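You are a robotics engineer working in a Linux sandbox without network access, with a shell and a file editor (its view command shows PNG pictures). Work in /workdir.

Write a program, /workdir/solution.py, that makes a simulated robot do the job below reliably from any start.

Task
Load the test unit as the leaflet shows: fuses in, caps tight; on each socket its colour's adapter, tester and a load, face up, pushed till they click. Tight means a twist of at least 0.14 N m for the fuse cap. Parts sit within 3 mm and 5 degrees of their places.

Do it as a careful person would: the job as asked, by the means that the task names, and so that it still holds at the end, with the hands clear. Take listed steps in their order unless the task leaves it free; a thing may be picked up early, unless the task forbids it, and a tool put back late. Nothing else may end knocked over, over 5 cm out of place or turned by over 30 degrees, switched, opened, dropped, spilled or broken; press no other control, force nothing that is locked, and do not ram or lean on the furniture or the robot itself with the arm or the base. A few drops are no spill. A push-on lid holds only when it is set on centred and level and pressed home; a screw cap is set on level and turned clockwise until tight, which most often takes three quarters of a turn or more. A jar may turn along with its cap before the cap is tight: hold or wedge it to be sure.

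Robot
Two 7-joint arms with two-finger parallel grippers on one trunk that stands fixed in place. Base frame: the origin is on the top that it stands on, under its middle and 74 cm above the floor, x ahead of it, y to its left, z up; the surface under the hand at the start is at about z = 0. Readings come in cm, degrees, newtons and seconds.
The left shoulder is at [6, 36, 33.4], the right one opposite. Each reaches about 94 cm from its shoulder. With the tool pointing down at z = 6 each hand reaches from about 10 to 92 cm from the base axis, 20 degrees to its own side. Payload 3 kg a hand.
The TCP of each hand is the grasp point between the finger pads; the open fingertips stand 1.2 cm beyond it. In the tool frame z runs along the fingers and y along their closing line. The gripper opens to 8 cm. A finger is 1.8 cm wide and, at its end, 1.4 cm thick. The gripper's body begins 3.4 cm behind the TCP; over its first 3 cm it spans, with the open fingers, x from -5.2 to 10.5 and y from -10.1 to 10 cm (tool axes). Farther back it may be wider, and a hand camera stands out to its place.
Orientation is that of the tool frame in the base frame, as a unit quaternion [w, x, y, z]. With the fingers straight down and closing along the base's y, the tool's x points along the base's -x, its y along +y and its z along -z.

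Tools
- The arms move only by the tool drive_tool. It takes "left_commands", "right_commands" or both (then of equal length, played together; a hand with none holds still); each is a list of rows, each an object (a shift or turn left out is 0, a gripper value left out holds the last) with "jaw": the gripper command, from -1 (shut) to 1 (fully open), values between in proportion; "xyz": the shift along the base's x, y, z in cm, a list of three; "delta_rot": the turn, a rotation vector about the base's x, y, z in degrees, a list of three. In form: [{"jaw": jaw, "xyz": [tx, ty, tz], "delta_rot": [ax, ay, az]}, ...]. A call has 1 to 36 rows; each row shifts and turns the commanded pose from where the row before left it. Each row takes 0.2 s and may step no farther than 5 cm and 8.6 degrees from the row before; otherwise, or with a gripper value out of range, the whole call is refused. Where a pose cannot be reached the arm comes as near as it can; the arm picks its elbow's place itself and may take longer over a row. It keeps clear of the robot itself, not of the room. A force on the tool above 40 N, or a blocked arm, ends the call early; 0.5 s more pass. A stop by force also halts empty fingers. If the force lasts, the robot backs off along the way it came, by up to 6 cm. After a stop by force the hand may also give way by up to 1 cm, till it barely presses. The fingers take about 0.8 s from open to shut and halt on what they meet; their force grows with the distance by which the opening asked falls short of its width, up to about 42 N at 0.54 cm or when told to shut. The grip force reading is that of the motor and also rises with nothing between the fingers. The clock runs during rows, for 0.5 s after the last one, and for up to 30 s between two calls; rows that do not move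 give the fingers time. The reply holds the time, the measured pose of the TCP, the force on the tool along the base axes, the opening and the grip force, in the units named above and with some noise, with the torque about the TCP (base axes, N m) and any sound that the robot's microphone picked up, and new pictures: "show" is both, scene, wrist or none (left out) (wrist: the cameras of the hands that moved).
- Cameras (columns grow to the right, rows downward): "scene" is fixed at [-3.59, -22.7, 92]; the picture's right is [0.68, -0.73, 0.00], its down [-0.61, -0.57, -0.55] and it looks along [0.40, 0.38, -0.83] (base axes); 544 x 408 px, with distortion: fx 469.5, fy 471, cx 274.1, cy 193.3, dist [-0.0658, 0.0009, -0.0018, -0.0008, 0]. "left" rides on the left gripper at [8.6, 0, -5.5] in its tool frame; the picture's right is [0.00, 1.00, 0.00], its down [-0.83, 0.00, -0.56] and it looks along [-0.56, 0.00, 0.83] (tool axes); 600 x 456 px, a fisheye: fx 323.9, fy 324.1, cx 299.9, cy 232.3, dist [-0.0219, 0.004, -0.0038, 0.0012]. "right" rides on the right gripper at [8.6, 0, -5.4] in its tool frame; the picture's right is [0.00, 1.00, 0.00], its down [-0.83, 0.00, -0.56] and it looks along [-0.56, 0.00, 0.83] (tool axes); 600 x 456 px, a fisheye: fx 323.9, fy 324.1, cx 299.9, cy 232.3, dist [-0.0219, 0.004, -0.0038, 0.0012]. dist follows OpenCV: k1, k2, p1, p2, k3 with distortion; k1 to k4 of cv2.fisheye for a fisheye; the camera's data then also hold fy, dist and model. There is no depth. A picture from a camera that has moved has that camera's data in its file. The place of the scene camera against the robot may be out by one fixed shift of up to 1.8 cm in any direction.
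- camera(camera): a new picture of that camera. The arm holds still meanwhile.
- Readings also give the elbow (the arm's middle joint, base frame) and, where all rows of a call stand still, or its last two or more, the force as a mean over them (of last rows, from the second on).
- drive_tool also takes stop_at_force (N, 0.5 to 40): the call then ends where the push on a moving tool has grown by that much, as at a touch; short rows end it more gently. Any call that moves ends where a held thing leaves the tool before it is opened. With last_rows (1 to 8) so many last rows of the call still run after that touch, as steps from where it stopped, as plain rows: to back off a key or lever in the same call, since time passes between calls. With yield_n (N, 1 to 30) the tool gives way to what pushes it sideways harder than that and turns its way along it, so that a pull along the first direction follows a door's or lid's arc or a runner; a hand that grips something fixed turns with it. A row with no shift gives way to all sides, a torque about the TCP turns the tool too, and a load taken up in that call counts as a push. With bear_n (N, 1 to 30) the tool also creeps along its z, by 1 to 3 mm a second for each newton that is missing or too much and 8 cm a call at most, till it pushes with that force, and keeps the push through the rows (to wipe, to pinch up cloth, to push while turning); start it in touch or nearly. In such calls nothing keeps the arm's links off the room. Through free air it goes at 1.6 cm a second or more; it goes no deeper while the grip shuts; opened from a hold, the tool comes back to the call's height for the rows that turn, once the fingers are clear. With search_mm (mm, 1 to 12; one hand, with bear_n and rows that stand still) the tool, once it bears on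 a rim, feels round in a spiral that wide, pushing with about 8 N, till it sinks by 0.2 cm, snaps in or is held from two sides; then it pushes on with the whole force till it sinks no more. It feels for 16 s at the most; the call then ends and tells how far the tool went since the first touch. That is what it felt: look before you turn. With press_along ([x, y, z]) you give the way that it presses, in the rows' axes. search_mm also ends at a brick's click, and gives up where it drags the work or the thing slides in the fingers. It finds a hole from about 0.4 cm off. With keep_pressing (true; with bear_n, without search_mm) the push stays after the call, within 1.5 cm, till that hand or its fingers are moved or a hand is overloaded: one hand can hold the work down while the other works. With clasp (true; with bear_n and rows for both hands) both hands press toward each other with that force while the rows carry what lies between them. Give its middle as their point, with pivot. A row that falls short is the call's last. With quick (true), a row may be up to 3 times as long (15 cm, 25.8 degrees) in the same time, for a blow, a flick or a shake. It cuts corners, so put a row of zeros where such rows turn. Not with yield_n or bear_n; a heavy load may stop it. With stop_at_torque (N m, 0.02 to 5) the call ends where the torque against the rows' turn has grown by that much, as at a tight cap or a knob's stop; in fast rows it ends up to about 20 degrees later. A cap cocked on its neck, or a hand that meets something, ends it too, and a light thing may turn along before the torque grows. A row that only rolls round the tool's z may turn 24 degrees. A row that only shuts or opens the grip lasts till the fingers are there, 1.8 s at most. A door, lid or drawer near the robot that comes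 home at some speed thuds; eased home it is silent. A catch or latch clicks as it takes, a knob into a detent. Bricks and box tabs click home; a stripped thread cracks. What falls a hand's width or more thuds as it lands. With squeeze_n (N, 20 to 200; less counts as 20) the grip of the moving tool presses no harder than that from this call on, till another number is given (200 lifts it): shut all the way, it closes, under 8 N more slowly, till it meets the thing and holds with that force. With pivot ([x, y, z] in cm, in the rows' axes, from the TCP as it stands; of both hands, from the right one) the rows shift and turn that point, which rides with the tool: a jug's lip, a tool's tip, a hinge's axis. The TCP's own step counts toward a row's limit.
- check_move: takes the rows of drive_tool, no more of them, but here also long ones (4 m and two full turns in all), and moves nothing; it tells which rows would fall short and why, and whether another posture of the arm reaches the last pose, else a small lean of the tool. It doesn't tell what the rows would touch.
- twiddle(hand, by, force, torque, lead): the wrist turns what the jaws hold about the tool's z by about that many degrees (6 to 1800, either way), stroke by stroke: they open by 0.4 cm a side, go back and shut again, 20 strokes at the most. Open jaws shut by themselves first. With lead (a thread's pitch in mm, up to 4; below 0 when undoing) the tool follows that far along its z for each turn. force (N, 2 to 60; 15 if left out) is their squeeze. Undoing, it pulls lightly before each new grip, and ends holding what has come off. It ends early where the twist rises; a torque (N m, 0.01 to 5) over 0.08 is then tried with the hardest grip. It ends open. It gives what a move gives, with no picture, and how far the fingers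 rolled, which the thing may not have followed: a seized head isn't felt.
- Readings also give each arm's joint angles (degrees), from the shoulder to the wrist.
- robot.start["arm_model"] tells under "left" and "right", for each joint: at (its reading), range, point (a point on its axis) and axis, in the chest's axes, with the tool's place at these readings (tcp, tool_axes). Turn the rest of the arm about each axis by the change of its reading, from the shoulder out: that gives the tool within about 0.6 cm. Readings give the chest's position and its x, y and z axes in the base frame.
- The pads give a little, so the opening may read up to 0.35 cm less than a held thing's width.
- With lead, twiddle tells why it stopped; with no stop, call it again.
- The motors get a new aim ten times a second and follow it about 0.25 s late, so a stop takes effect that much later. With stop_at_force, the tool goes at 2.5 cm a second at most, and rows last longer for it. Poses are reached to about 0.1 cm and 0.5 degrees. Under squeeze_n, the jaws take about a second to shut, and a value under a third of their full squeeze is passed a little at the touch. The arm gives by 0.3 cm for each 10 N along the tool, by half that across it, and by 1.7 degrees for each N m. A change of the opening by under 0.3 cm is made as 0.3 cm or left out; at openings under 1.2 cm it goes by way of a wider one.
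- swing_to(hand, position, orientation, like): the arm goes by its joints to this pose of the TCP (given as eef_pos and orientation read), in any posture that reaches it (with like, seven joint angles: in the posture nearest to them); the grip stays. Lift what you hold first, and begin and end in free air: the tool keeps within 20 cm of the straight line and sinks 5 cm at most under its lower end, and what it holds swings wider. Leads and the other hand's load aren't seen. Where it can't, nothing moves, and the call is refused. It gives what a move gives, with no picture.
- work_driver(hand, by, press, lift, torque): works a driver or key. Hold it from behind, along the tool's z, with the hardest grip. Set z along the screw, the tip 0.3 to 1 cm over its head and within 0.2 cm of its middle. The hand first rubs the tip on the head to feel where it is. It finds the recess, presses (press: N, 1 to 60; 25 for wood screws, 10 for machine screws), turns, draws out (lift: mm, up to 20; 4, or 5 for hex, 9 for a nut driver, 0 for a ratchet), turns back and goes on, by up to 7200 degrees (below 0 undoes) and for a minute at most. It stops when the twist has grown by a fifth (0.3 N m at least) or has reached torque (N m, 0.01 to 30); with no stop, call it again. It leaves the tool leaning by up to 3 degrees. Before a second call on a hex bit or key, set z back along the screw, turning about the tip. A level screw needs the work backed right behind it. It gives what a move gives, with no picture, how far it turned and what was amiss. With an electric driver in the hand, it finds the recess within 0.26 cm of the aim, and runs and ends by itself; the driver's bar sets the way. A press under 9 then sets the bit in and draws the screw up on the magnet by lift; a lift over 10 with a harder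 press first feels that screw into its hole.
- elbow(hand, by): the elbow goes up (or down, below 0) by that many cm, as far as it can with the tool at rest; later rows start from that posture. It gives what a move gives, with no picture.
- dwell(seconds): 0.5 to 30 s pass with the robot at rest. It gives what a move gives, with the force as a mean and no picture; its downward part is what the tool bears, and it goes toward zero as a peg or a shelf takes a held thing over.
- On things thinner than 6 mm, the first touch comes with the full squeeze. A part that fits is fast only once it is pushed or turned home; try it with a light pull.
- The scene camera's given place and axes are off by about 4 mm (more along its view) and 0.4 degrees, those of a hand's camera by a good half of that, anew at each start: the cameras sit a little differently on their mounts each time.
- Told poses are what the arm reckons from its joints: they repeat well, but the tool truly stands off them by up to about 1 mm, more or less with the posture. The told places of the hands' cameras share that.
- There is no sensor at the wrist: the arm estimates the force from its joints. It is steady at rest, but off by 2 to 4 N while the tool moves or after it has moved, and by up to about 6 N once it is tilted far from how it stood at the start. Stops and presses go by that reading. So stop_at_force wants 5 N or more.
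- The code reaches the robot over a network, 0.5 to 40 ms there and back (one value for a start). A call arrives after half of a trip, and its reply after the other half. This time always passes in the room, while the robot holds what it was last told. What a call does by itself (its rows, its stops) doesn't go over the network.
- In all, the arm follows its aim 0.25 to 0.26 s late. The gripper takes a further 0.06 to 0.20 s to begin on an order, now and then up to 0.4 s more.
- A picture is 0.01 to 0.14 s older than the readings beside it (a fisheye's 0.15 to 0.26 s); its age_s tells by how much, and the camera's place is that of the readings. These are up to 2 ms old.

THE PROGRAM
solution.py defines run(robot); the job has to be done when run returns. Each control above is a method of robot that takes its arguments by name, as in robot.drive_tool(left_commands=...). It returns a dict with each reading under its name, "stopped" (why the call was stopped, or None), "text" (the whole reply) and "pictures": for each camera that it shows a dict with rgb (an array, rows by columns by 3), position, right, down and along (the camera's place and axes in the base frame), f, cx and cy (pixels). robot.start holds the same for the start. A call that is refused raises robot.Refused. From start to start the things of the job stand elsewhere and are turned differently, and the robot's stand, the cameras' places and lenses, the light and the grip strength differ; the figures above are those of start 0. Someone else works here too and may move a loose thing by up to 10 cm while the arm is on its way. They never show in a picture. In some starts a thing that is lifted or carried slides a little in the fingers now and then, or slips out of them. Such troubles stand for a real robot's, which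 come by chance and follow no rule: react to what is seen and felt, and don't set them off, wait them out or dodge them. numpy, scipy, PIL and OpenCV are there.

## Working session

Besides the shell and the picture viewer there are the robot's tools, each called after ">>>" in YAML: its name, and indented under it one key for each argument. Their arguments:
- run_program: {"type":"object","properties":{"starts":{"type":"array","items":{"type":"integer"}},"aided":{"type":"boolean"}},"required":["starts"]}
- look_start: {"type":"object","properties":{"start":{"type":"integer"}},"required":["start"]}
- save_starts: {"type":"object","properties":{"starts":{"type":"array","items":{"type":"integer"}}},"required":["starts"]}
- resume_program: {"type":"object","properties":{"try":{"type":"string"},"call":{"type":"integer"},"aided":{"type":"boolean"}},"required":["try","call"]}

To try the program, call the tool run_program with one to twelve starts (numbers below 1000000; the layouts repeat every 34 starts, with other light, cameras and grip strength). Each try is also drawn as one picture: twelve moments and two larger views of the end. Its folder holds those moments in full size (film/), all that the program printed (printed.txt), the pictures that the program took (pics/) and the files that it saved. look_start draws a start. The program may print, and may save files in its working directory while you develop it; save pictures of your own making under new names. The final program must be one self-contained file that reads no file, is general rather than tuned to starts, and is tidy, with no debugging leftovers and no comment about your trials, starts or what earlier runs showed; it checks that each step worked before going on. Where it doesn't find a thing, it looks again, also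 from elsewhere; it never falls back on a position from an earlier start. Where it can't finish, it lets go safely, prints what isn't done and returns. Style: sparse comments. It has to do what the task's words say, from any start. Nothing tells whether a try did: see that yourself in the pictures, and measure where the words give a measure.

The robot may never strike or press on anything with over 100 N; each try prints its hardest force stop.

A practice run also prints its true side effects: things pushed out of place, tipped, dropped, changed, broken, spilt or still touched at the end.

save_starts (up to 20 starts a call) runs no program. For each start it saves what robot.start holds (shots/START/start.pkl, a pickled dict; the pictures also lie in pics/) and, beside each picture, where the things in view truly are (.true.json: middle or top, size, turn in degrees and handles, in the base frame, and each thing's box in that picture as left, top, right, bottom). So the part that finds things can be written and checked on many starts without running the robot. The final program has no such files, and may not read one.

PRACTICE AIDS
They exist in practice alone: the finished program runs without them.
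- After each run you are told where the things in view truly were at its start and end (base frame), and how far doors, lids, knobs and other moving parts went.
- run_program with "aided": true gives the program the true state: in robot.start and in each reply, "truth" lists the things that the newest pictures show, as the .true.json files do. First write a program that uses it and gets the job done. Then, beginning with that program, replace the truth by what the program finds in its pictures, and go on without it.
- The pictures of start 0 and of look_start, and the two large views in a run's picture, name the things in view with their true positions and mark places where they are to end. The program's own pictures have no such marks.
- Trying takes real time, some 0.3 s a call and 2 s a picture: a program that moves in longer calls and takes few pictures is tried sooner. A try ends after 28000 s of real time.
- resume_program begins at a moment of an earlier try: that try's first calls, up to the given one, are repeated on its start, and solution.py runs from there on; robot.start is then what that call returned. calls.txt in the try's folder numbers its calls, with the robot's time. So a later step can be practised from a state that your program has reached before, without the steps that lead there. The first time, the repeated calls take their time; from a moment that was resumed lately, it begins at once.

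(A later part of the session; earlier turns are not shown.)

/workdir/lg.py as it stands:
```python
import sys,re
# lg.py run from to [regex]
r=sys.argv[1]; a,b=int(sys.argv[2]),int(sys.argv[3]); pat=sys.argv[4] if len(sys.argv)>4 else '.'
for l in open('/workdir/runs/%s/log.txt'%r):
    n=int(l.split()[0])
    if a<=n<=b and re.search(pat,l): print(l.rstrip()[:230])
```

>>> run_program:
  starts: [94,78,92,99,68,69,70,71,73,80,81,82]
  aided: true

```text
start 94: the program ran to its end; ended at 1450 s after 955 calls; force stops 0; side effects: none; picture: runs/043_start94/film.png
truly, at the start (base frame, cm): cartridge fuse middle [40.6, 19.8, 1.9], turned 39.0 degrees; cartridge fuse middle [45.9, 12.4, 1.9], turned -109.0 degrees; cartridge fuse middle [36.6, 28.5, 1.9], turned 145.0 degrees; cartridge fuse middle [27.8, 21.4, 1.9], turned -98.0 degrees; power adapter middle [38.0, 39.8, 1.6], turned -85.0 degrees; usb tester middle [27.6, -12.7, 0.8], turned -110.0 degrees; load resistor middle [23.8, -2.8, 1.0], turned -84.0 degrees; fuse cap middle [8.6, 9.2, 1.4], turned 152.0 degrees; power adapter middle [29.0, 40.2, 1.6], turned -93.0 degrees; usb tester middle [25.4, 6.3, 0.8], turned -71.0 degrees; load resistor middle [39.6, -12.9, 1.0], turned -104.0 degrees; fuse cap middle [40.9, 14.8, 1.4], turned 151.0 degrees; power adapter middle [38.4, 47.0, 1.6], turned -87.0 degrees; usb tester middle [32.4, -5.0, 0.8], turned -83.0 degrees; load resistor middle [43.0, 1.3, 1.0], turned -87.0 degrees; fuse cap middle [54.6, 45.3, 1.4], turned -48.0 degrees
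truly, at the end (base frame, cm): power adapter middle [43.3, 31.3, 3.2], turned -90.0 degrees; usb tester middle [37.7, 31.3, 3.2], turned -90.0 degrees; load resistor middle [32.8, 31.3, 3.2], turned -90.0 degrees; fuse cap middle [49.7, 23.8, 7.2], turned 152.0 degrees; power adapter middle [43.3, 23.8, 3.2], turned -90.0 degrees; usb tester middle [37.7, 23.8, 3.2], turned -90.0 degrees; load resistor middle [32.8, 23.8, 3.1], turned -90.0 degrees; fuse cap middle [49.7, 31.3, 7.2], turned 151.0 degrees; power adapter middle [43.3, 16.3, 3.2], turned -90.0 degrees; usb tester middle [37.7, 16.3, 3.2], turned -90.0 degrees; load resistor middle [32.8, 16.3, 3.1], turned -90.0 degrees; fuse cap middle [49.7, 8.8, 7.2], turned 18.0 degrees; power adapter middle [43.3, 8.8, 3.2], turned -90.0 degrees; usb tester middle [37.7, 8.7, 3.2], turned -90.0 degrees; load resistor middle [32.8, 8.8, 3.1], turned -90.0 degrees; fuse cap middle [49.7, 16.3, 7.2], turned 75.0 degrees
blue channel, fuse: the fuse had to be drawn out from between the sockets
blue channel, fuse: no fuse was found
blue channel, fuse: no fuse was found
blue channel, cap: the cap is not where it was
The test unit is loaded.
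end t=1450.3 cpu=254 calls=955

start 78: the program ran to its end; ended at 1284 s after 861 calls; force stops 0; side effects: none; picture: runs/043_start78/film.png
truly, at the start (base frame, cm): cartridge fuse middle [53.7, 45.7, 1.9], turned 103.0 degrees; cartridge fuse middle [21.8, 14.8, 1.9], turned 118.0 degrees; cartridge fuse middle [27.1, 12.3, 1.9], turned 166.0 degrees; cartridge fuse middle [41.1, 18.5, 1.9], turned 47.0 degrees; power adapter middle [38.7, 40.1, 1.6], turned -83.0 degrees; usb tester middle [13.3, 3.4, 0.8], turned -66.0 degrees; load resistor middle [23.0, -2.5, 1.0], turned -86.0 degrees; fuse cap middle [39.2, 9.8, 1.4], turned -173.0 degrees; power adapter middle [30.2, 40.4, 1.6], turned -89.0 degrees; usb tester middle [22.7, 7.3, 0.8], turned -94.0 degrees; load resistor middle [48.3, -13.6, 1.0], turned -87.0 degrees; fuse cap middle [28.4, 25.9, 1.4], turned 107.0 degrees; power adapter middle [37.2, 46.5, 1.6], turned -91.0 degrees; usb tester middle [32.9, -2.2, 0.8], turned -86.0 degrees; load resistor middle [53.7, -5.8, 1.0], turned -113.0 degrees; fuse cap middle [39.8, 56.1, 1.4], turned 51.0 degrees
truly, at the end (base frame, cm): power adapter middle [43.3, 31.3, 3.2], turned -90.0 degrees; usb tester middle [37.7, 31.3, 3.2], turned -90.0 degrees; load resistor middle [32.8, 31.2, 3.1], turned -90.0 degrees; fuse cap middle [49.7, 31.3, 7.2], turned -173.0 degrees; power adapter middle [43.3, 23.8, 3.2], turned -90.0 degrees; usb tester middle [37.7, 23.8, 3.1], turned -90.0 degrees; load resistor middle [32.8, 23.7, 3.1], turned -90.0 degrees; fuse cap middle [49.7, 16.3, 7.2], turned 107.0 degrees; power adapter middle [43.3, 16.3, 3.2], turned -90.0 degrees; usb tester middle [37.7, 16.2, 3.1], turned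 -90.0 degrees; load resistor middle [32.8, 8.8, 3.1], turned -90.0 degrees; fuse cap middle [49.7, 23.8, 7.2], turned 6.0 degrees; power adapter middle [43.3, 8.8, 3.2], turned -90.0 degrees; usb tester middle [37.7, 8.8, 3.1], turned -90.0 degrees; load resistor middle [32.8, 16.2, 3.1], turned -90.0 degrees; fuse cap middle [49.7, 8.8, 7.2], turned 109.0 degrees
blue channel, adapter: the blue adapter is not where it was
The test unit is loaded.
end t=1284.1 cpu=128 calls=861

start 92: the program ran to its end; ended at 1149 s after 826 calls; force stops 0; side effects: none; picture: runs/043_start92/film.png
truly, at the start (base frame, cm): cartridge fuse middle [17.0, 5.4, 1.9], turned -105.0 degrees; cartridge fuse middle [15.3, -29.8, 1.9], turned -143.0 degrees; cartridge fuse middle [37.1, -12.9, 1.9], turned -56.0 degrees; cartridge fuse middle [54.3, 8.7, 1.9], turned 167.0 degrees; power adapter middle [37.3, -0.9, 1.6], turned -89.0 degrees; usb tester middle [23.6, -45.4, 0.8], turned -111.0 degrees; load resistor middle [33.4, -30.5, 1.0], turned -68.0 degrees; fuse cap middle [28.1, -22.3, 1.4], turned 153.0 degrees; power adapter middle [28.6, 0.0, 1.6], turned -94.0 degrees; usb tester middle [23.2, -33.6, 0.8], turned -79.0 degrees; load resistor middle [36.9, -48.8, 1.0], turned -85.0 degrees; fuse cap middle [16.6, -9.8, 1.4], turned -137.0 degrees; power adapter middle [38.2, 6.9, 1.6], turned -91.0 degrees; usb tester middle [34.7, -42.5, 0.8], turned -94.0 degrees; load resistor middle [47.4, -42.1, 1.0], turned -70.0 degrees; fuse cap middle [42.6, -20.6, 1.4], turned 17.0 degrees
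truly, at the end (base frame, cm): cartridge fuse middle [49.7, -23.8, 6.1], turned -146.0 degrees; power adapter middle [43.3, -8.8, 3.2], turned -90.0 degrees; usb tester middle [37.7, -8.7, 3.2], turned -90.0 degrees; load resistor middle [32.8, -16.3, 3.0], turned -90.0 degrees; fuse cap middle [49.7, -31.2, 7.2], turned 169.0 degrees; power adapter middle [43.3, -16.3, 3.2], turned -90.0 degrees; usb tester middle [37.7, -16.3, 3.1], turned -90.0 degrees; load resistor middle [32.8, -23.8, 3.1], turned -90.0 degrees; fuse cap middle [49.7, -16.2, 7.2], turned -151.0 degrees; power adapter middle [43.3, -23.8, 3.2], turned -90.0 degrees; usb tester middle [37.7, -23.8, 3.2], turned -90.0 degrees; load resistor middle [32.8, -31.3, 3.1], turned -90.0 degrees; fuse cap middle [49.7, -23.7, 7.2], turned 17.0 degrees; power adapter middle [43.3, -31.3, 3.2], turned -90.0 degrees; usb tester middle [37.7, -31.3, 3.2], turned -90.0 degrees; load resistor middle [32.8, -8.8, 3.1], turned -90.0 degrees
The test unit is loaded.
end t=1149.0 cpu=63 calls=826

start 99: the program ran to its end; ended at 1220 s after 886 calls; force stops 0; side effects: none; picture: runs/043_start99/film.png
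truly, at the start (base frame, cm): cartridge fuse middle [26.0, 32.9, 1.9], turned 94.0 degrees; cartridge fuse middle [31.7, 28.3, 1.9], turned -100.0 degrees; cartridge fuse middle [44.3, 15.4, 1.9], turned -33.0 degrees; cartridge fuse middle [49.3, 44.6, 1.9], turned -88.0 degrees; power adapter middle [37.0, 39.1, 1.6], turned -88.0 degrees; usb tester middle [15.1, 0.4, 0.8], turned -66.0 degrees; load resistor middle [26.9, -2.6, 1.0], turned -91.0 degrees; fuse cap middle [22.9, 9.8, 1.4], turned 19.0 degrees; power adapter middle [26.8, 40.1, 1.6], turned -93.0 degrees; usb tester middle [30.9, 15.3, 0.8], turned -83.0 degrees; load resistor middle [45.9, -13.4, 1.0], turned -90.0 degrees; fuse cap middle [9.7, 16.2, 1.4], turned -38.0 degrees; power adapter middle [38.4, 47.0, 1.6], turned -87.0 degrees; usb tester middle [35.7, -3.2, 0.8], turned -107.0 degrees; load resistor middle [43.8, -0.3, 1.0], turned -64.0 degrees; fuse cap middle [40.0, 21.3, 1.4], turned -4.0 degrees
truly, at the end (base frame, cm): power adapter middle [43.3, 31.3, 3.2], turned -90.0 degrees; usb tester middle [37.7, 31.3, 3.1], turned -90.0 degrees; load resistor middle [32.8, 31.3, 3.1], turned -90.0 degrees; fuse cap middle [49.7, 31.3, 7.2], turned 18.0 degrees; power adapter middle [43.3, 23.8, 3.2], turned -90.0 degrees; usb tester middle [37.7, 23.8, 3.2], turned -90.0 degrees; load resistor middle [32.8, 23.8, 3.1], turned -90.0 degrees; fuse cap middle [49.7, 8.8, 7.2], turned 38.0 degrees; power adapter middle [43.3, 16.3, 3.2], turned -90.0 degrees; usb tester middle [37.7, 16.3, 3.1], turned -90.0 degrees; load resistor middle [32.8, 16.3, 3.1], turned -90.0 degrees; fuse cap middle [49.7, 16.3, 7.2], turned -4.0 degrees; power adapter middle [43.3, 8.8, 3.2], turned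 -90.0 degrees; usb tester middle [37.7, 8.8, 3.2], turned -90.0 degrees; load resistor middle [32.8, 8.8, 3.1], turned -90.0 degrees; fuse cap middle [49.7, 23.8, 7.2], turned 37.0 degrees
blue channel, load: the load slipped out
blue channel, load: the load slipped out
The test unit is loaded.
end t=1219.8 cpu=84 calls=886

start 68: the program ran to its end; ended at 1258 s after 872 calls; force stops 0; side effects: none; picture: runs/043_start68/film.png
truly, at the start (base frame, cm): cartridge fuse middle [43.7, 33.0, 1.9], turned 73.0 degrees; cartridge fuse middle [39.8, 3.7, 1.9], turned 166.0 degrees; cartridge fuse middle [36.3, 21.1, 1.9], turned -79.0 degrees; cartridge fuse middle [14.0, -1.0, 1.9], turned -179.0 degrees; power adapter middle [38.0, 39.8, 1.6], turned -85.0 degrees; usb tester middle [23.4, -12.2, 0.8], turned -78.0 degrees; load resistor middle [32.0, 10.0, 1.0], turned -114.0 degrees; fuse cap middle [18.2, 20.8, 1.4], turned -49.0 degrees; power adapter middle [28.6, 40.0, 1.6], turned -94.0 degrees; usb tester middle [22.1, 1.3, 0.8], turned -91.0 degrees; load resistor middle [37.0, -9.4, 1.0], turned -114.0 degrees; fuse cap middle [43.2, 20.6, 1.4], turned -102.0 degrees; power adapter middle [38.4, 47.0, 1.6], turned -87.0 degrees; usb tester middle [37.1, -2.0, 0.8], turned -93.0 degrees; load resistor middle [39.8, 11.8, 1.0], turned -117.0 degrees; fuse cap middle [38.9, 58.0, 1.4], turned 112.0 degrees
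truly, at the end (base frame, cm): power adapter middle [43.3, 31.3, 3.2], turned -90.0 degrees; usb tester middle [37.7, 31.3, 3.2], turned -90.0 degrees; load resistor middle [32.8, 23.8, 3.1], turned -90.0 degrees; fuse cap middle [49.7, 8.8, 7.2], turned -47.0 degrees; power adapter middle [43.3, 23.8, 3.2], turned -90.0 degrees; usb tester middle [37.7, 23.8, 3.2], turned -90.0 degrees; load resistor middle [32.8, 16.3, 3.1], turned -90.0 degrees; fuse cap middle [49.7, 16.3, 7.2], turned -102.0 degrees; power adapter middle [43.3, 16.3, 3.2], turned -90.0 degrees; usb tester middle [37.7, 16.3, 3.1], turned -90.0 degrees; load resistor middle [32.8, 31.3, 3.1], turned -90.0 degrees; fuse cap middle [49.7, 23.8, 7.2], turned 112.0 degrees; power adapter middle [43.3, 8.8, 3.2], turned -90.0 degrees; usb tester middle [37.7, 8.8, 3.1], turned -90.0 degrees; load resistor middle [32.8, 8.8, 3.1], turned -90.0 degrees; fuse cap middle [49.7, 31.3, 7.2], turned 44.0 degrees
The test unit is loaded.
end t=1257.7 cpu=120 calls=872

start 69: the program ran to its end; ended at 1139 s after 794 calls; force stops 1, the hardest at 40 N; side effects: none; picture: runs/043_start69/film.png
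truly, at the start (base frame, cm): cartridge fuse middle [19.3, -6.0, 1.9], turned 4.0 degrees; cartridge fuse middle [26.6, 29.5, 1.9], turned -10.0 degrees; cartridge fuse middle [14.8, 7.6, 1.9], turned 1.0 degrees; cartridge fuse middle [39.1, 56.0, 1.9], turned 98.0 degrees; power adapter middle [37.8, 38.7, 1.6], turned -90.0 degrees; usb tester middle [25.7, -11.3, 0.8], turned -110.0 degrees; load resistor middle [25.1, 7.6, 1.0], turned -74.0 degrees; fuse cap middle [14.3, -1.5, 1.4], turned -132.0 degrees; power adapter middle [27.9, 40.8, 1.6], turned -89.0 degrees; usb tester middle [24.9, -3.3, 0.8], turned -120.0 degrees; load resistor middle [35.8, -12.3, 1.0], turned -111.0 degrees; fuse cap middle [14.5, 16.6, 1.4], turned -166.0 degrees; power adapter middle [38.6, 46.8, 1.6], turned -87.0 degrees; usb tester middle [36.1, -3.6, 0.8], turned -72.0 degrees; load resistor middle [38.7, 9.2, 1.0], turned -120.0 degrees; fuse cap middle [61.9, 47.8, 1.4], turned -159.0 degrees
truly, at the end (base frame, cm): power adapter middle [43.3, 31.3, 3.2], turned -90.0 degrees; usb tester middle [37.7, 31.3, 3.1], turned -90.0 degrees; load resistor middle [32.8, 31.3, 3.1], turned -90.0 degrees; fuse cap middle [49.7, 23.8, 7.2], turned -161.0 degrees; power adapter middle [43.3, 23.8, 3.2], turned -90.0 degrees; usb tester middle [37.7, 23.8, 3.2], turned -90.0 degrees; load resistor middle [32.8, 16.3, 3.1], turned -90.0 degrees; fuse cap middle [49.7, 16.3, 7.2], turned -136.0 degrees; power adapter middle [43.3, 16.3, 3.2], turned -90.0 degrees; usb tester middle [37.7, 16.3, 3.1], turned -90.0 degrees; load resistor middle [32.8, 23.8, 3.1], turned -90.0 degrees; fuse cap middle [49.7, 8.8, 7.2], turned -69.0 degrees; power adapter middle [43.3, 8.8, 3.2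], turned -90.0 degrees; usb tester middle [37.7, 8.8, 3.2], turned -90.0 degrees; load resistor middle [32.8, 8.8, 3.1], turned -90.0 degrees; fuse cap middle [49.7, 31.3, 7.2], turned -4.0 degrees
The test unit is loaded.
end t=1138.8 cpu=66 calls=794

start 70: the program ran to its end; ended at 1672 s after 1264 calls; force stops 0; side effects: none; picture: runs/043_start70/film.png
truly, at the start (base frame, cm): cartridge fuse middle [40.4, -27.1, 1.9], turned -94.0 degrees; cartridge fuse middle [36.1, -28.9, 1.9], turned -41.0 degrees; cartridge fuse middle [41.5, -10.6, 1.9], turned -27.0 degrees; cartridge fuse middle [30.4, -16.3, 1.9], turned -116.0 degrees; power adapter middle [37.6, 0.4, 1.6], turned -84.0 degrees; usb tester middle [22.6, -43.6, 0.8], turned -117.0 degrees; load resistor middle [23.8, -32.8, 1.0], turned -102.0 degrees; fuse cap middle [14.2, -5.9, 1.4], turned 111.0 degrees; power adapter middle [28.6, 0.0, 1.6], turned -94.0 degrees; usb tester middle [25.7, -38.2, 0.8], turned -91.0 degrees; load resistor middle [33.5, -52.6, 1.0], turned -102.0 degrees; fuse cap middle [38.3, -21.5, 1.4], turned -89.0 degrees; power adapter middle [38.4, 7.0, 1.6], turned -87.0 degrees; usb tester middle [33.3, -43.0, 0.8], turned -89.0 degrees; load resistor middle [48.1, -41.1, 1.0], turned -89.0 degrees; fuse cap middle [32.0, -26.5, 1.4], turned -90.0 degrees
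truly, at the end (base frame, cm): cartridge fuse middle [49.7, -16.3, 6.1], turned -100.0 degrees; cartridge fuse middle [49.7, -23.7, 6.1], turned -28.0 degrees; cartridge fuse middle [49.7, -31.2, 6.1], turned 9.0 degrees; power adapter middle [43.3, -8.8, 3.2], turned -90.0 degrees; usb tester middle [37.7, -8.7, 3.2], turned -90.0 degrees; load resistor middle [32.8, -16.3, 3.1], turned -90.0 degrees; fuse cap middle [49.7, -23.7, 7.2], turned 96.0 degrees; power adapter middle [43.3, -16.3, 3.2], turned -90.0 degrees; usb tester middle [37.7, -16.3, 3.2], turned -90.0 degrees; load resistor middle [32.8, -23.8, 3.1], turned -90.0 degrees; fuse cap middle [49.7, -8.7, 7.2], turned -74.0 degrees; power adapter middle [43.3, -23.8, 3.2], turned -90.0 degrees; usb tester middle [37.7, -23.8, 3.1], turned -90.0 degrees; load resistor middle [32.8, -31.3, 3.0], turned -90.0 degrees; fuse cap middle [49.7, -16.2, 7.2], turned -90.0 degrees; power adapter middle [43.3, -31.3, 3.2], turned -90.0 degrees
blue channel, load: the load does not go in
The test unit is loaded.
end t=1671.7 cpu=73 calls=1264

start 71: the program ran to its end; ended at 1347 s after 927 calls; force stops 1, the hardest at 40 N; side effects: none; picture: runs/043_start71/film.png
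truly, at the start (base frame, cm): cartridge fuse middle [40.0, 54.8, 1.9], turned -127.0 degrees; cartridge fuse middle [20.2, 45.8, 1.9], turned -61.0 degrees; cartridge fuse middle [30.5, 15.9, 1.9], turned 92.0 degrees; cartridge fuse middle [34.1, 2.8, 1.9], turned 161.0 degrees; power adapter middle [38.7, 39.5, 1.6], turned -84.0 degrees; usb tester middle [19.5, -7.4, 0.8], turned -74.0 degrees; load resistor middle [16.3, 4.5, 1.0], turned -108.0 degrees; fuse cap middle [35.1, 16.0, 1.4], turned 178.0 degrees; power adapter middle [26.5, 40.3, 1.6], turned -89.0 degrees; usb tester middle [18.9, 10.3, 0.8], turned -82.0 degrees; load resistor middle [33.5, -12.6, 1.0], turned -75.0 degrees; fuse cap middle [37.1, 22.7, 1.4], turned 3.0 degrees; power adapter middle [37.7, 46.7, 1.6], turned -84.0 degrees; usb tester middle [45.9, -3.6, 0.8], turned -97.0 degrees; load resistor middle [42.1, 9.5, 1.0], turned -74.0 degrees; fuse cap middle [37.8, 28.4, 1.4], turned 42.0 degrees
truly, at the end (base frame, cm): power adapter middle [43.3, 31.2, 3.2], turned -90.0 degrees; usb tester middle [37.7, 31.3, 3.1], turned -90.0 degrees; load resistor middle [32.8, 8.7, 3.1], turned -90.0 degrees; fuse cap middle [49.7, 16.3, 7.2], turned 178.0 degrees; power adapter middle [43.3, 23.7, 3.2], turned -90.0 degrees; usb tester middle [37.7, 23.8, 3.1], turned -90.0 degrees; load resistor middle [32.8, 23.8, 3.1], turned -90.0 degrees; fuse cap middle [49.7, 23.8, 7.2], turned -22.0 degrees; power adapter middle [43.3, 16.2, 3.2], turned -90.0 degrees; usb tester middle [37.7, 16.2, 3.1], turned -90.0 degrees; load resistor middle [32.8, 16.2, 3.0], turned -90.0 degrees; fuse cap middle [49.7, 8.8, 7.2], turned 27.0 degrees; power adapter middle [43.3, 8.7, 3.2], turned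 -90.0 degrees; usb tester middle [37.7, 8.7, 3.1], turned -90.0 degrees; load resistor middle [32.8, 31.2, 3.0], turned -90.0 degrees; fuse cap middle [49.7, 31.3, 7.2], turned 33.0 degrees
yellow channel, load: the load is not where it was
The test unit is loaded.
end t=1347.1 cpu=87 calls=927

start 73: the program ran to its end; ended at 1101 s after 805 calls; force stops 0; side effects: none; picture: runs/043_start73/film.png
truly, at the start (base frame, cm): cartridge fuse middle [40.1, 25.7, 1.9], turned -47.0 degrees; cartridge fuse middle [43.0, 10.1, 1.9], turned -94.0 degrees; cartridge fuse middle [35.2, 18.6, 1.9], turned -44.0 degrees; cartridge fuse middle [34.9, 28.0, 1.9], turned -10.0 degrees; power adapter middle [38.5, 40.3, 1.6], turned -82.0 degrees; usb tester middle [27.9, -9.9, 0.8], turned -100.0 degrees; load resistor middle [17.2, 1.0, 1.0], turned -113.0 degrees; fuse cap middle [28.6, 21.6, 1.4], turned 24.0 degrees; power adapter middle [29.4, 40.7, 1.6], turned -90.0 degrees; usb tester middle [20.6, 16.1, 0.8], turned -97.0 degrees; load resistor middle [40.4, -13.3, 1.0], turned -97.0 degrees; fuse cap middle [42.5, 4.7, 1.4], turned -93.0 degrees; power adapter middle [38.4, 47.0, 1.6], turned -87.0 degrees; usb tester middle [29.2, -3.3, 0.8], turned -89.0 degrees; load resistor middle [43.6, -1.6, 1.0], turned -70.0 degrees; fuse cap middle [39.5, 31.6, 1.4], turned -61.0 degrees
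truly, at the end (base frame, cm): power adapter middle [43.3, 31.3, 3.2], turned -90.0 degrees; usb tester middle [37.7, 31.3, 3.2], turned -90.0 degrees; load resistor middle [32.8, 16.3, 3.1], turned -90.0 degrees; fuse cap middle [49.7, 31.3, 7.2], turned 39.0 degrees; power adapter middle [43.3, 23.8, 3.2], turned -90.0 degrees; usb tester middle [37.7, 23.7, 3.1], turned -90.0 degrees; load resistor middle [32.8, 23.7, 3.0], turned -90.0 degrees; fuse cap middle [49.7, 8.8, 7.2], turned -108.0 degrees; power adapter middle [43.3, 16.3, 3.2], turned -90.0 degrees; usb tester middle [37.7, 16.3, 3.2], turned -90.0 degrees; load resistor middle [32.8, 8.8, 3.1], turned -90.0 degrees; fuse cap middle [49.7, 23.8, 7.2], turned -61.0 degrees; power adapter middle [43.3, 8.8, 3.2], turned -90.0 degrees; usb tester middle [37.7, 8.8, 3.2], turned -90.0 degrees; load resistor middle [32.8, 31.3, 3.1], turned -90.0 degrees; fuse cap middle [49.7, 16.3, 7.2], turned 179.0 degrees
yellow channel, adapter: the yellow adapter is not where it was
The test unit is loaded.
end t=1100.7 cpu=73 calls=805

start 80: the program ran to its end; ended at 1197 s after 864 calls; force stops 0; side effects: none; picture: runs/043_start80/film.png
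truly, at the start (base frame, cm): cartridge fuse middle [17.8, -17.7, 1.9], turned 166.0 degrees; cartridge fuse middle [38.6, 14.6, 1.9], turned -30.0 degrees; cartridge fuse middle [20.4, -32.5, 1.9], turned 128.0 degrees; cartridge fuse middle [16.9, -14.4, 1.9], turned -3.0 degrees; power adapter middle [38.4, 0.0, 1.6], turned -85.0 degrees; usb tester middle [23.3, -52.2, 0.8], turned -103.0 degrees; load resistor middle [19.8, -42.7, 1.0], turned -83.0 degrees; fuse cap middle [8.3, -15.5, 1.4], turned 21.0 degrees; power adapter middle [29.7, 0.6, 1.6], turned -92.0 degrees; usb tester middle [15.8, -25.5, 0.8], turned -113.0 degrees; load resistor middle [39.2, -48.6, 1.0], turned -106.0 degrees; fuse cap middle [32.6, -16.9, 1.4], turned 74.0 degrees; power adapter middle [38.7, 6.4, 1.6], turned -92.0 degrees; usb tester middle [30.2, -45.3, 0.8], turned -110.0 degrees; load resistor middle [37.8, -32.3, 1.0], turned -98.0 degrees; fuse cap middle [41.6, -25.0, 1.4], turned -22.0 degrees
truly, at the end (base frame, cm): cartridge fuse middle [49.7, -8.8, 6.1], turned -30.0 degrees; power adapter middle [43.3, -8.8, 3.2], turned -90.0 degrees; usb tester middle [37.7, -8.8, 3.2], turned -90.0 degrees; load resistor middle [32.8, -31.3, 3.2], turned -90.0 degrees; fuse cap middle [49.7, -31.2, 7.2], turned -39.0 degrees; power adapter middle [43.3, -16.3, 3.2], turned -90.0 degrees; usb tester middle [37.7, -16.3, 3.1], turned -90.0 degrees; load resistor middle [32.8, -23.8, 3.1], turned -90.0 degrees; fuse cap middle [49.7, -8.7, 7.2], turned 29.0 degrees; power adapter middle [43.3, -23.8, 3.2], turned -90.0 degrees; usb tester middle [37.7, -23.8, 3.1], turned -90.0 degrees; load resistor middle [32.8, -16.3, 3.1], turned -90.0 degrees; fuse cap middle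 [49.7, -23.7, 7.2], turned -22.0 degrees; power adapter middle [43.3, -31.2, 3.2], turned -90.0 degrees; usb tester middle [37.7, -31.3, 3.2], turned -90.0 degrees; load resistor middle [32.8, -8.8, 3.1], turned -90.0 degrees
blue channel, adapter: the blue adapter slipped out
The test unit is loaded.
end t=1196.6 cpu=81 calls=864

start 81: the program ran to its end; ended at 1319 s after 897 calls; force stops 0; side effects: none; picture: runs/043_start81/film.png
truly, at the start (base frame, cm): cartridge fuse middle [28.5, 17.9, 1.9], turned 69.0 degrees; cartridge fuse middle [34.1, 24.5, 1.9], turned -73.0 degrees; cartridge fuse middle [44.1, 7.4, 1.9], turned -137.0 degrees; cartridge fuse middle [42.2, 10.8, 1.9], turned 45.0 degrees; power adapter middle [38.3, 39.6, 1.6], turned -77.0 degrees; usb tester middle [19.2, -7.8, 0.8], turned -69.0 degrees; load resistor middle [17.5, 0.7, 1.0], turned -73.0 degrees; fuse cap middle [40.5, 29.9, 1.4], turned 124.0 degrees; power adapter middle [28.0, 40.7, 1.6], turned -94.0 degrees; usb tester middle [19.8, 13.3, 0.8], turned -66.0 degrees; load resistor middle [34.4, -11.5, 1.0], turned -88.0 degrees; fuse cap middle [42.4, 22.9, 1.4], turned 98.0 degrees; power adapter middle [38.4, 47.0, 1.6], turned -87.0 degrees; usb tester middle [30.3, -5.5, 0.8], turned -81.0 degrees; load resistor middle [44.7, -3.1, 1.0], turned -91.0 degrees; fuse cap middle [48.2, 49.9, 1.4], turned 37.0 degrees
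truly, at the end (base frame, cm): power adapter middle [43.3, 31.3, 3.2], turned -90.0 degrees; usb tester middle [37.7, 31.3, 3.2], turned -90.0 degrees; load resistor middle [32.8, 31.3, 3.1], turned -90.0 degrees; fuse cap middle [49.7, 31.3, 7.2], turned 125.0 degrees; power adapter middle [43.3, 23.8, 3.2], turned -90.0 degrees; usb tester middle [37.7, 23.8, 3.1], turned -90.0 degrees; load resistor middle [32.8, 16.3, 3.0], turned -90.0 degrees; fuse cap middle [49.7, 8.8, 7.2], turned 98.0 degrees; power adapter middle [43.3, 16.3, 3.2], turned -90.0 degrees; usb tester middle [37.7, 16.3, 3.1], turned -90.0 degrees; load resistor middle [32.8, 8.8, 2.9], turned -90.0 degrees; fuse cap middle [49.7, 23.8, 7.2], turned 38.0 degrees; power adapter middle [43.3, 8.8, 3.2], turned -90.0 degrees; usb tester middle [37.7, 8.8, 3.1], turned -90.0 degrees; load resistor middle [32.8, 23.8, 3.1], turned -90.0 degrees; fuse cap middle [49.7, 16.3, 7.2], turned 53.0 degrees
green channel, cap: the cap is not where it was
The test unit is loaded.
end t=1319.1 cpu=129 calls=897

start 82: the program ran to its end; ended at 1142 s after 806 calls; force stops 1, the hardest at 40 N; side effects: none; picture: runs/043_start82/film.png
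truly, at the start (base frame, cm): cartridge fuse middle [33.9, -12.4, 1.9], turned 121.0 degrees; cartridge fuse middle [37.9, -7.0, 1.9], turned 91.0 degrees; cartridge fuse middle [44.1, -34.3, 1.9], turned -13.0 degrees; cartridge fuse middle [30.0, -23.4, 1.9], turned 107.0 degrees; power adapter middle [37.5, -0.3, 1.6], turned -89.0 degrees; usb tester middle [26.0, -53.0, 0.8], turned -100.0 degrees; load resistor middle [24.0, -42.8, 1.0], turned -105.0 degrees; fuse cap middle [13.5, -20.8, 1.4], turned 166.0 degrees; power adapter middle [28.1, 0.8, 1.6], turned -90.0 degrees; usb tester middle [26.4, -27.6, 0.8], turned -98.0 degrees; load resistor middle [40.1, -53.7, 1.0], turned -92.0 degrees; fuse cap middle [31.5, -16.9, 1.4], turned 118.0 degrees; power adapter middle [38.4, 7.0, 1.6], turned -87.0 degrees; usb tester middle [45.1, -48.8, 0.8], turned -91.0 degrees; load resistor middle [48.6, -41.7, 1.0], turned -83.0 degrees; fuse cap middle [35.6, -23.8, 1.4], turned 32.0 degrees
truly, at the end (base frame, cm): cartridge fuse middle [49.7, -16.2, 6.1], turned 77.0 degrees; cartridge fuse middle [49.7, -23.7, 6.1], turned 94.0 degrees; cartridge fuse middle [49.7, -31.2, 6.1], turned -39.0 degrees; cartridge fuse middle [49.7, -8.7, 6.1], turned 78.0 degrees; power adapter middle [43.3, -8.7, 3.2], turned -90.0 degrees; usb tester middle [37.7, -8.7, 3.1], turned -90.0 degrees; load resistor middle [32.8, -8.7, 3.1], turned -90.0 degrees; fuse cap middle [49.7, -23.7, 7.2], turned 105.0 degrees; power adapter middle [43.3, -16.2, 3.2], turned -90.0 degrees; usb tester middle [37.7, -16.2, 3.2], turned -90.0 degrees; load resistor middle [32.8, -23.7, 3.1], turned -90.0 degrees; fuse cap middle [49.7, -16.2, 7.2], turned 119.0 degrees; power adapter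 middle [43.3, -23.7, 3.2], turned -90.0 degrees; usb tester middle [37.7, -23.7, 3.1], turned -90.0 degrees; load resistor middle [32.8, -31.2, 3.1], turned -90.0 degrees; fuse cap middle [49.7, -8.7, 7.2], turned 31.0 degrees
green channel, cap: the cap is not where it was
The test unit is loaded.
end t=1142.0 cpu=112 calls=806
```

```bash
cd /workdir; python3 lg.py 043_start94 70 260 | grep -v screw| cut -c1-150 | head -30; echo; python3 lg.py 043_start70 700 1270 | grep -v 'probe' | tail -75 | cut -c1-130
```

```text
71 113 at fuse [-0.02 -0.03 0.53]
75 116 sight 1.00 [0.03 0 0.03] -0.07
75 116 seen 86.91 53.99
79 126 low 2 0.83 [-0.07 -0.05 0] -0.20
85 138 PRINT blue channel, fuse: the fuse had to be drawn out from between the sockets
105 157 stock 16 {('fuse', None): 1}  blue adapter 0.64 [-17.  27.]
115 180 stock 16 {('fuse', None): 1}  blue adapter 0.68 [-17.  27.]
135 223 stock 16 {('fuse', None): 1}  load 0.70 [-22. -23.]
135 223 PRINT blue channel, fuse: no fuse was found
153 273 stock 16 {('fuse', None): 1}  blue adapter 0.62 [-17.  27.]
163 298 stock 16 {('fuse', None): 1}  green tester 0.73 [-13. -25.]
185 343 stock 16 {('fuse', None): 1}  cap 0.74 [-36. -11.]
185 343 PRINT blue channel, fuse: no fuse was found
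203 393 stock 17 {} fuse -90 0.61 fuse 0.61 [-1. -7.]
203 393 away cap
203 393 pick cap [-4.15 -5.16] 2.29 [0 0 2.9 0 0 0] 4.30 True 0
207 416 low 1 0.47 [-0.02 -0.1 -0.01] 0.71
210 420 shut 2.72 0.04 2.89
214 424 put cap [-30.5 -18] -30.00
218 430 pick fuse [-1.05 -7.43] 2.10 [0 4 1.05 -90 -25 0] 2.50 True -90
222 438 low 1 0.84 [-0.08 -0.01 0.04] 1.09
225 443 shut 0.90 -0.00 1.00
229 452 REFUSED swing_to it found no way there; nothing moved
230 452 put fuse [-11 0] -0.00
234 458 pick fuse [-11 0] 0.68 [0 0 3.4 0 0 0] 2.50 True 0.00
239 469 low 1 0.83 [-0.03 -0.06 0.03] -0.04
242 473 shut 0.94 -0.07 3.33
245 476 sight 1.00 [-0.05 -0.04 0.05] -0.08
249 482 at fuse [0.03 -0.02 0.54]
253 485 sight 1.00 [-0.02 -0.03 0.03] -0.02

814 1124 face 1.43
817 1128 shut 2.74 -2.39 0.60
821 1133 sight 0.53 [0.1 0.02 0.03] 0.16
821 1133 below 0.65 [0.01 -0.14 -0.01] 0.92
821 1133 hand [1 0] 0.65
865 1188 put load [-6.27 -23] 29.96
869 1194 pick load [-8 -24] 1.27 [-2.4 0 0.59 0 15 0] 4.30 True 0
873 1199 low 1 0.56 [0.05 0.16 0.04] -0.03
873 1199 face 1.39
876 1203 shut 2.74 -2.39 0.60
880 1206 sight 0.49 [0.01 -0.03 0.04] -0.17
880 1206 below 0.94 [-0.43 -0.27 -0.02] 1.72
880 1206 hand [1 0] 0.66
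925 1258 put load [-6.27 -23] 29.96
929 1263 pick load [-8 -24] 1.27 [-2.4 0 0.59 0 15 0] 4.30 True 0
933 1269 low 1 0.55 [0.04 0.08 0.04] -0.12
933 1269 face 1.36
936 1273 shut 2.72 -2.43 0.61
940 1276 sight 0.43 [0.06 0.02 -0.01] 0.05
940 1276 below 0.94 [-0.21 -0.1 -0.01] 0.25
940 1276 hand [0 0] 0.66
984 1330 put load [-6.27 -23] 29.96
988 1336 pick load [-8 -24] 1.27 [-2.4 0 0.59 0 15 0] 4.30 True 0
992 1341 low 1 0.56 [0.06 0.1 0.05] 0.07
992 1341 face 1.37
995 1345 shut 2.72 -2.38 0.60
999 1348 sight 0.43 [0.11 -0 -0.01] 0.08
999 1348 below 0.93 [-0.19 -0.2 0.03] 0.73
999 1348 hand [1 0] 0.68
1043 1402 put load [-6.27 -23] 29.96
1047 1408 PRINT blue channel, load: the load does not go in
1047 1408 pick load [-8 -24] 1.27 [-2.4 0 0.59 0 15 0] 4.30 True 0
1051 1413 low 1 0.56 [0.01 0.11 0.04] 0.46
1051 1413 face 1.35
1054 1417 shut 2.72 -2.42 0.62
1058 1420 sight 0.52 [0.02 -0.04 0.06] -0.01
1058 1420 below 0.94 [-0.15 -0.24 0.02] 1.73
1058 1420 hand [1 0] 0.67
1102 1475 put load [-6.27 -23] 29.96
1106 1480 pick load [-8 -24] 1.27 [-2.4 0 0.59 0 15 0] 4.30 True 0
1110 1486 low 1 0.56 [0.07 0.14 0.04] 0.13
1110 1486 face 1.39
1113 1490 shut 2.74 -2.42 0.58
1117 1494 sight 0.46 [0.01 -0.04 0.01] 0.03
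1117 1494 below 0.90 [-0.19 -0.33 0.03] 2.16
1117 1494 hand [0 0] 0.67
1161 1548 put load [-6.27 -23] 29.96
1165 1553 pick load [-8 -24] 1.27 [-2.4 0 0.59 0 15 0] 4.30 True 0
1169 1559 low 1 0.55 [0.09 0.07 0.04] -0.03
1169 1559 face 1.38
1172 1563 shut 2.76 -2.42 0.54
1176 1565 sight 0.46 [0.16 -0.03 0.06] 0.12
1176 1565 below 0.93 [-0.24 -0.43 0.01] 3.18
1176 1565 hand [-5 0] 0.63
1178 1567 put load [-6.27 -23] 29.96
1182 1572 pick load [-8 -24] 1.27 [-2.4 0 0.59 0 15 0] 4.30 True 0
1186 1578 low 1 0.57 [0.07 0.13 0.03] 0.17
1186 1578 face 1.41
1189 1582 shut 2.76 -2.38 0.59
1193 1584 sight 0.38 [0.1 0.03 0.06] -0.11
1193 1584 below 0.93 [-0.06 -0.45 0.02] 3.33
1193 1584 hand [0 0] 0.67
1238 1640 put load [-6.27 -23] 29.96
1242 1646 pick load [-8 -24] 1.27 [-2.4 0 0.59 0 15 0] 4.30 True 0
1246 1651 low 1 0.92 [0.54 0.09 0.07] -0.02
1246 1651 face 1.37
1249 1655 shut 2.72 -2.40 0.65
1253 1658 sight 0.47 [0.02 -0.08 0.08] 0.03
1253 1658 below 0.93 [-0.2 -0.45 0.01] 3.21
1253 1658 hand [0 0] 0.70
1258 1666 at load [-0.03 0.07 -0.17] snap
1263 1670 sight 0.83 [0.04 -0 0.06] 0.02
1263 1670 seen 0.99 [-0.24 -0.05 0.01]
1264 1672 PRINT The test unit is loaded.
1264 1672 PRINT end t=1671.7 cpu=73 calls=1264
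```

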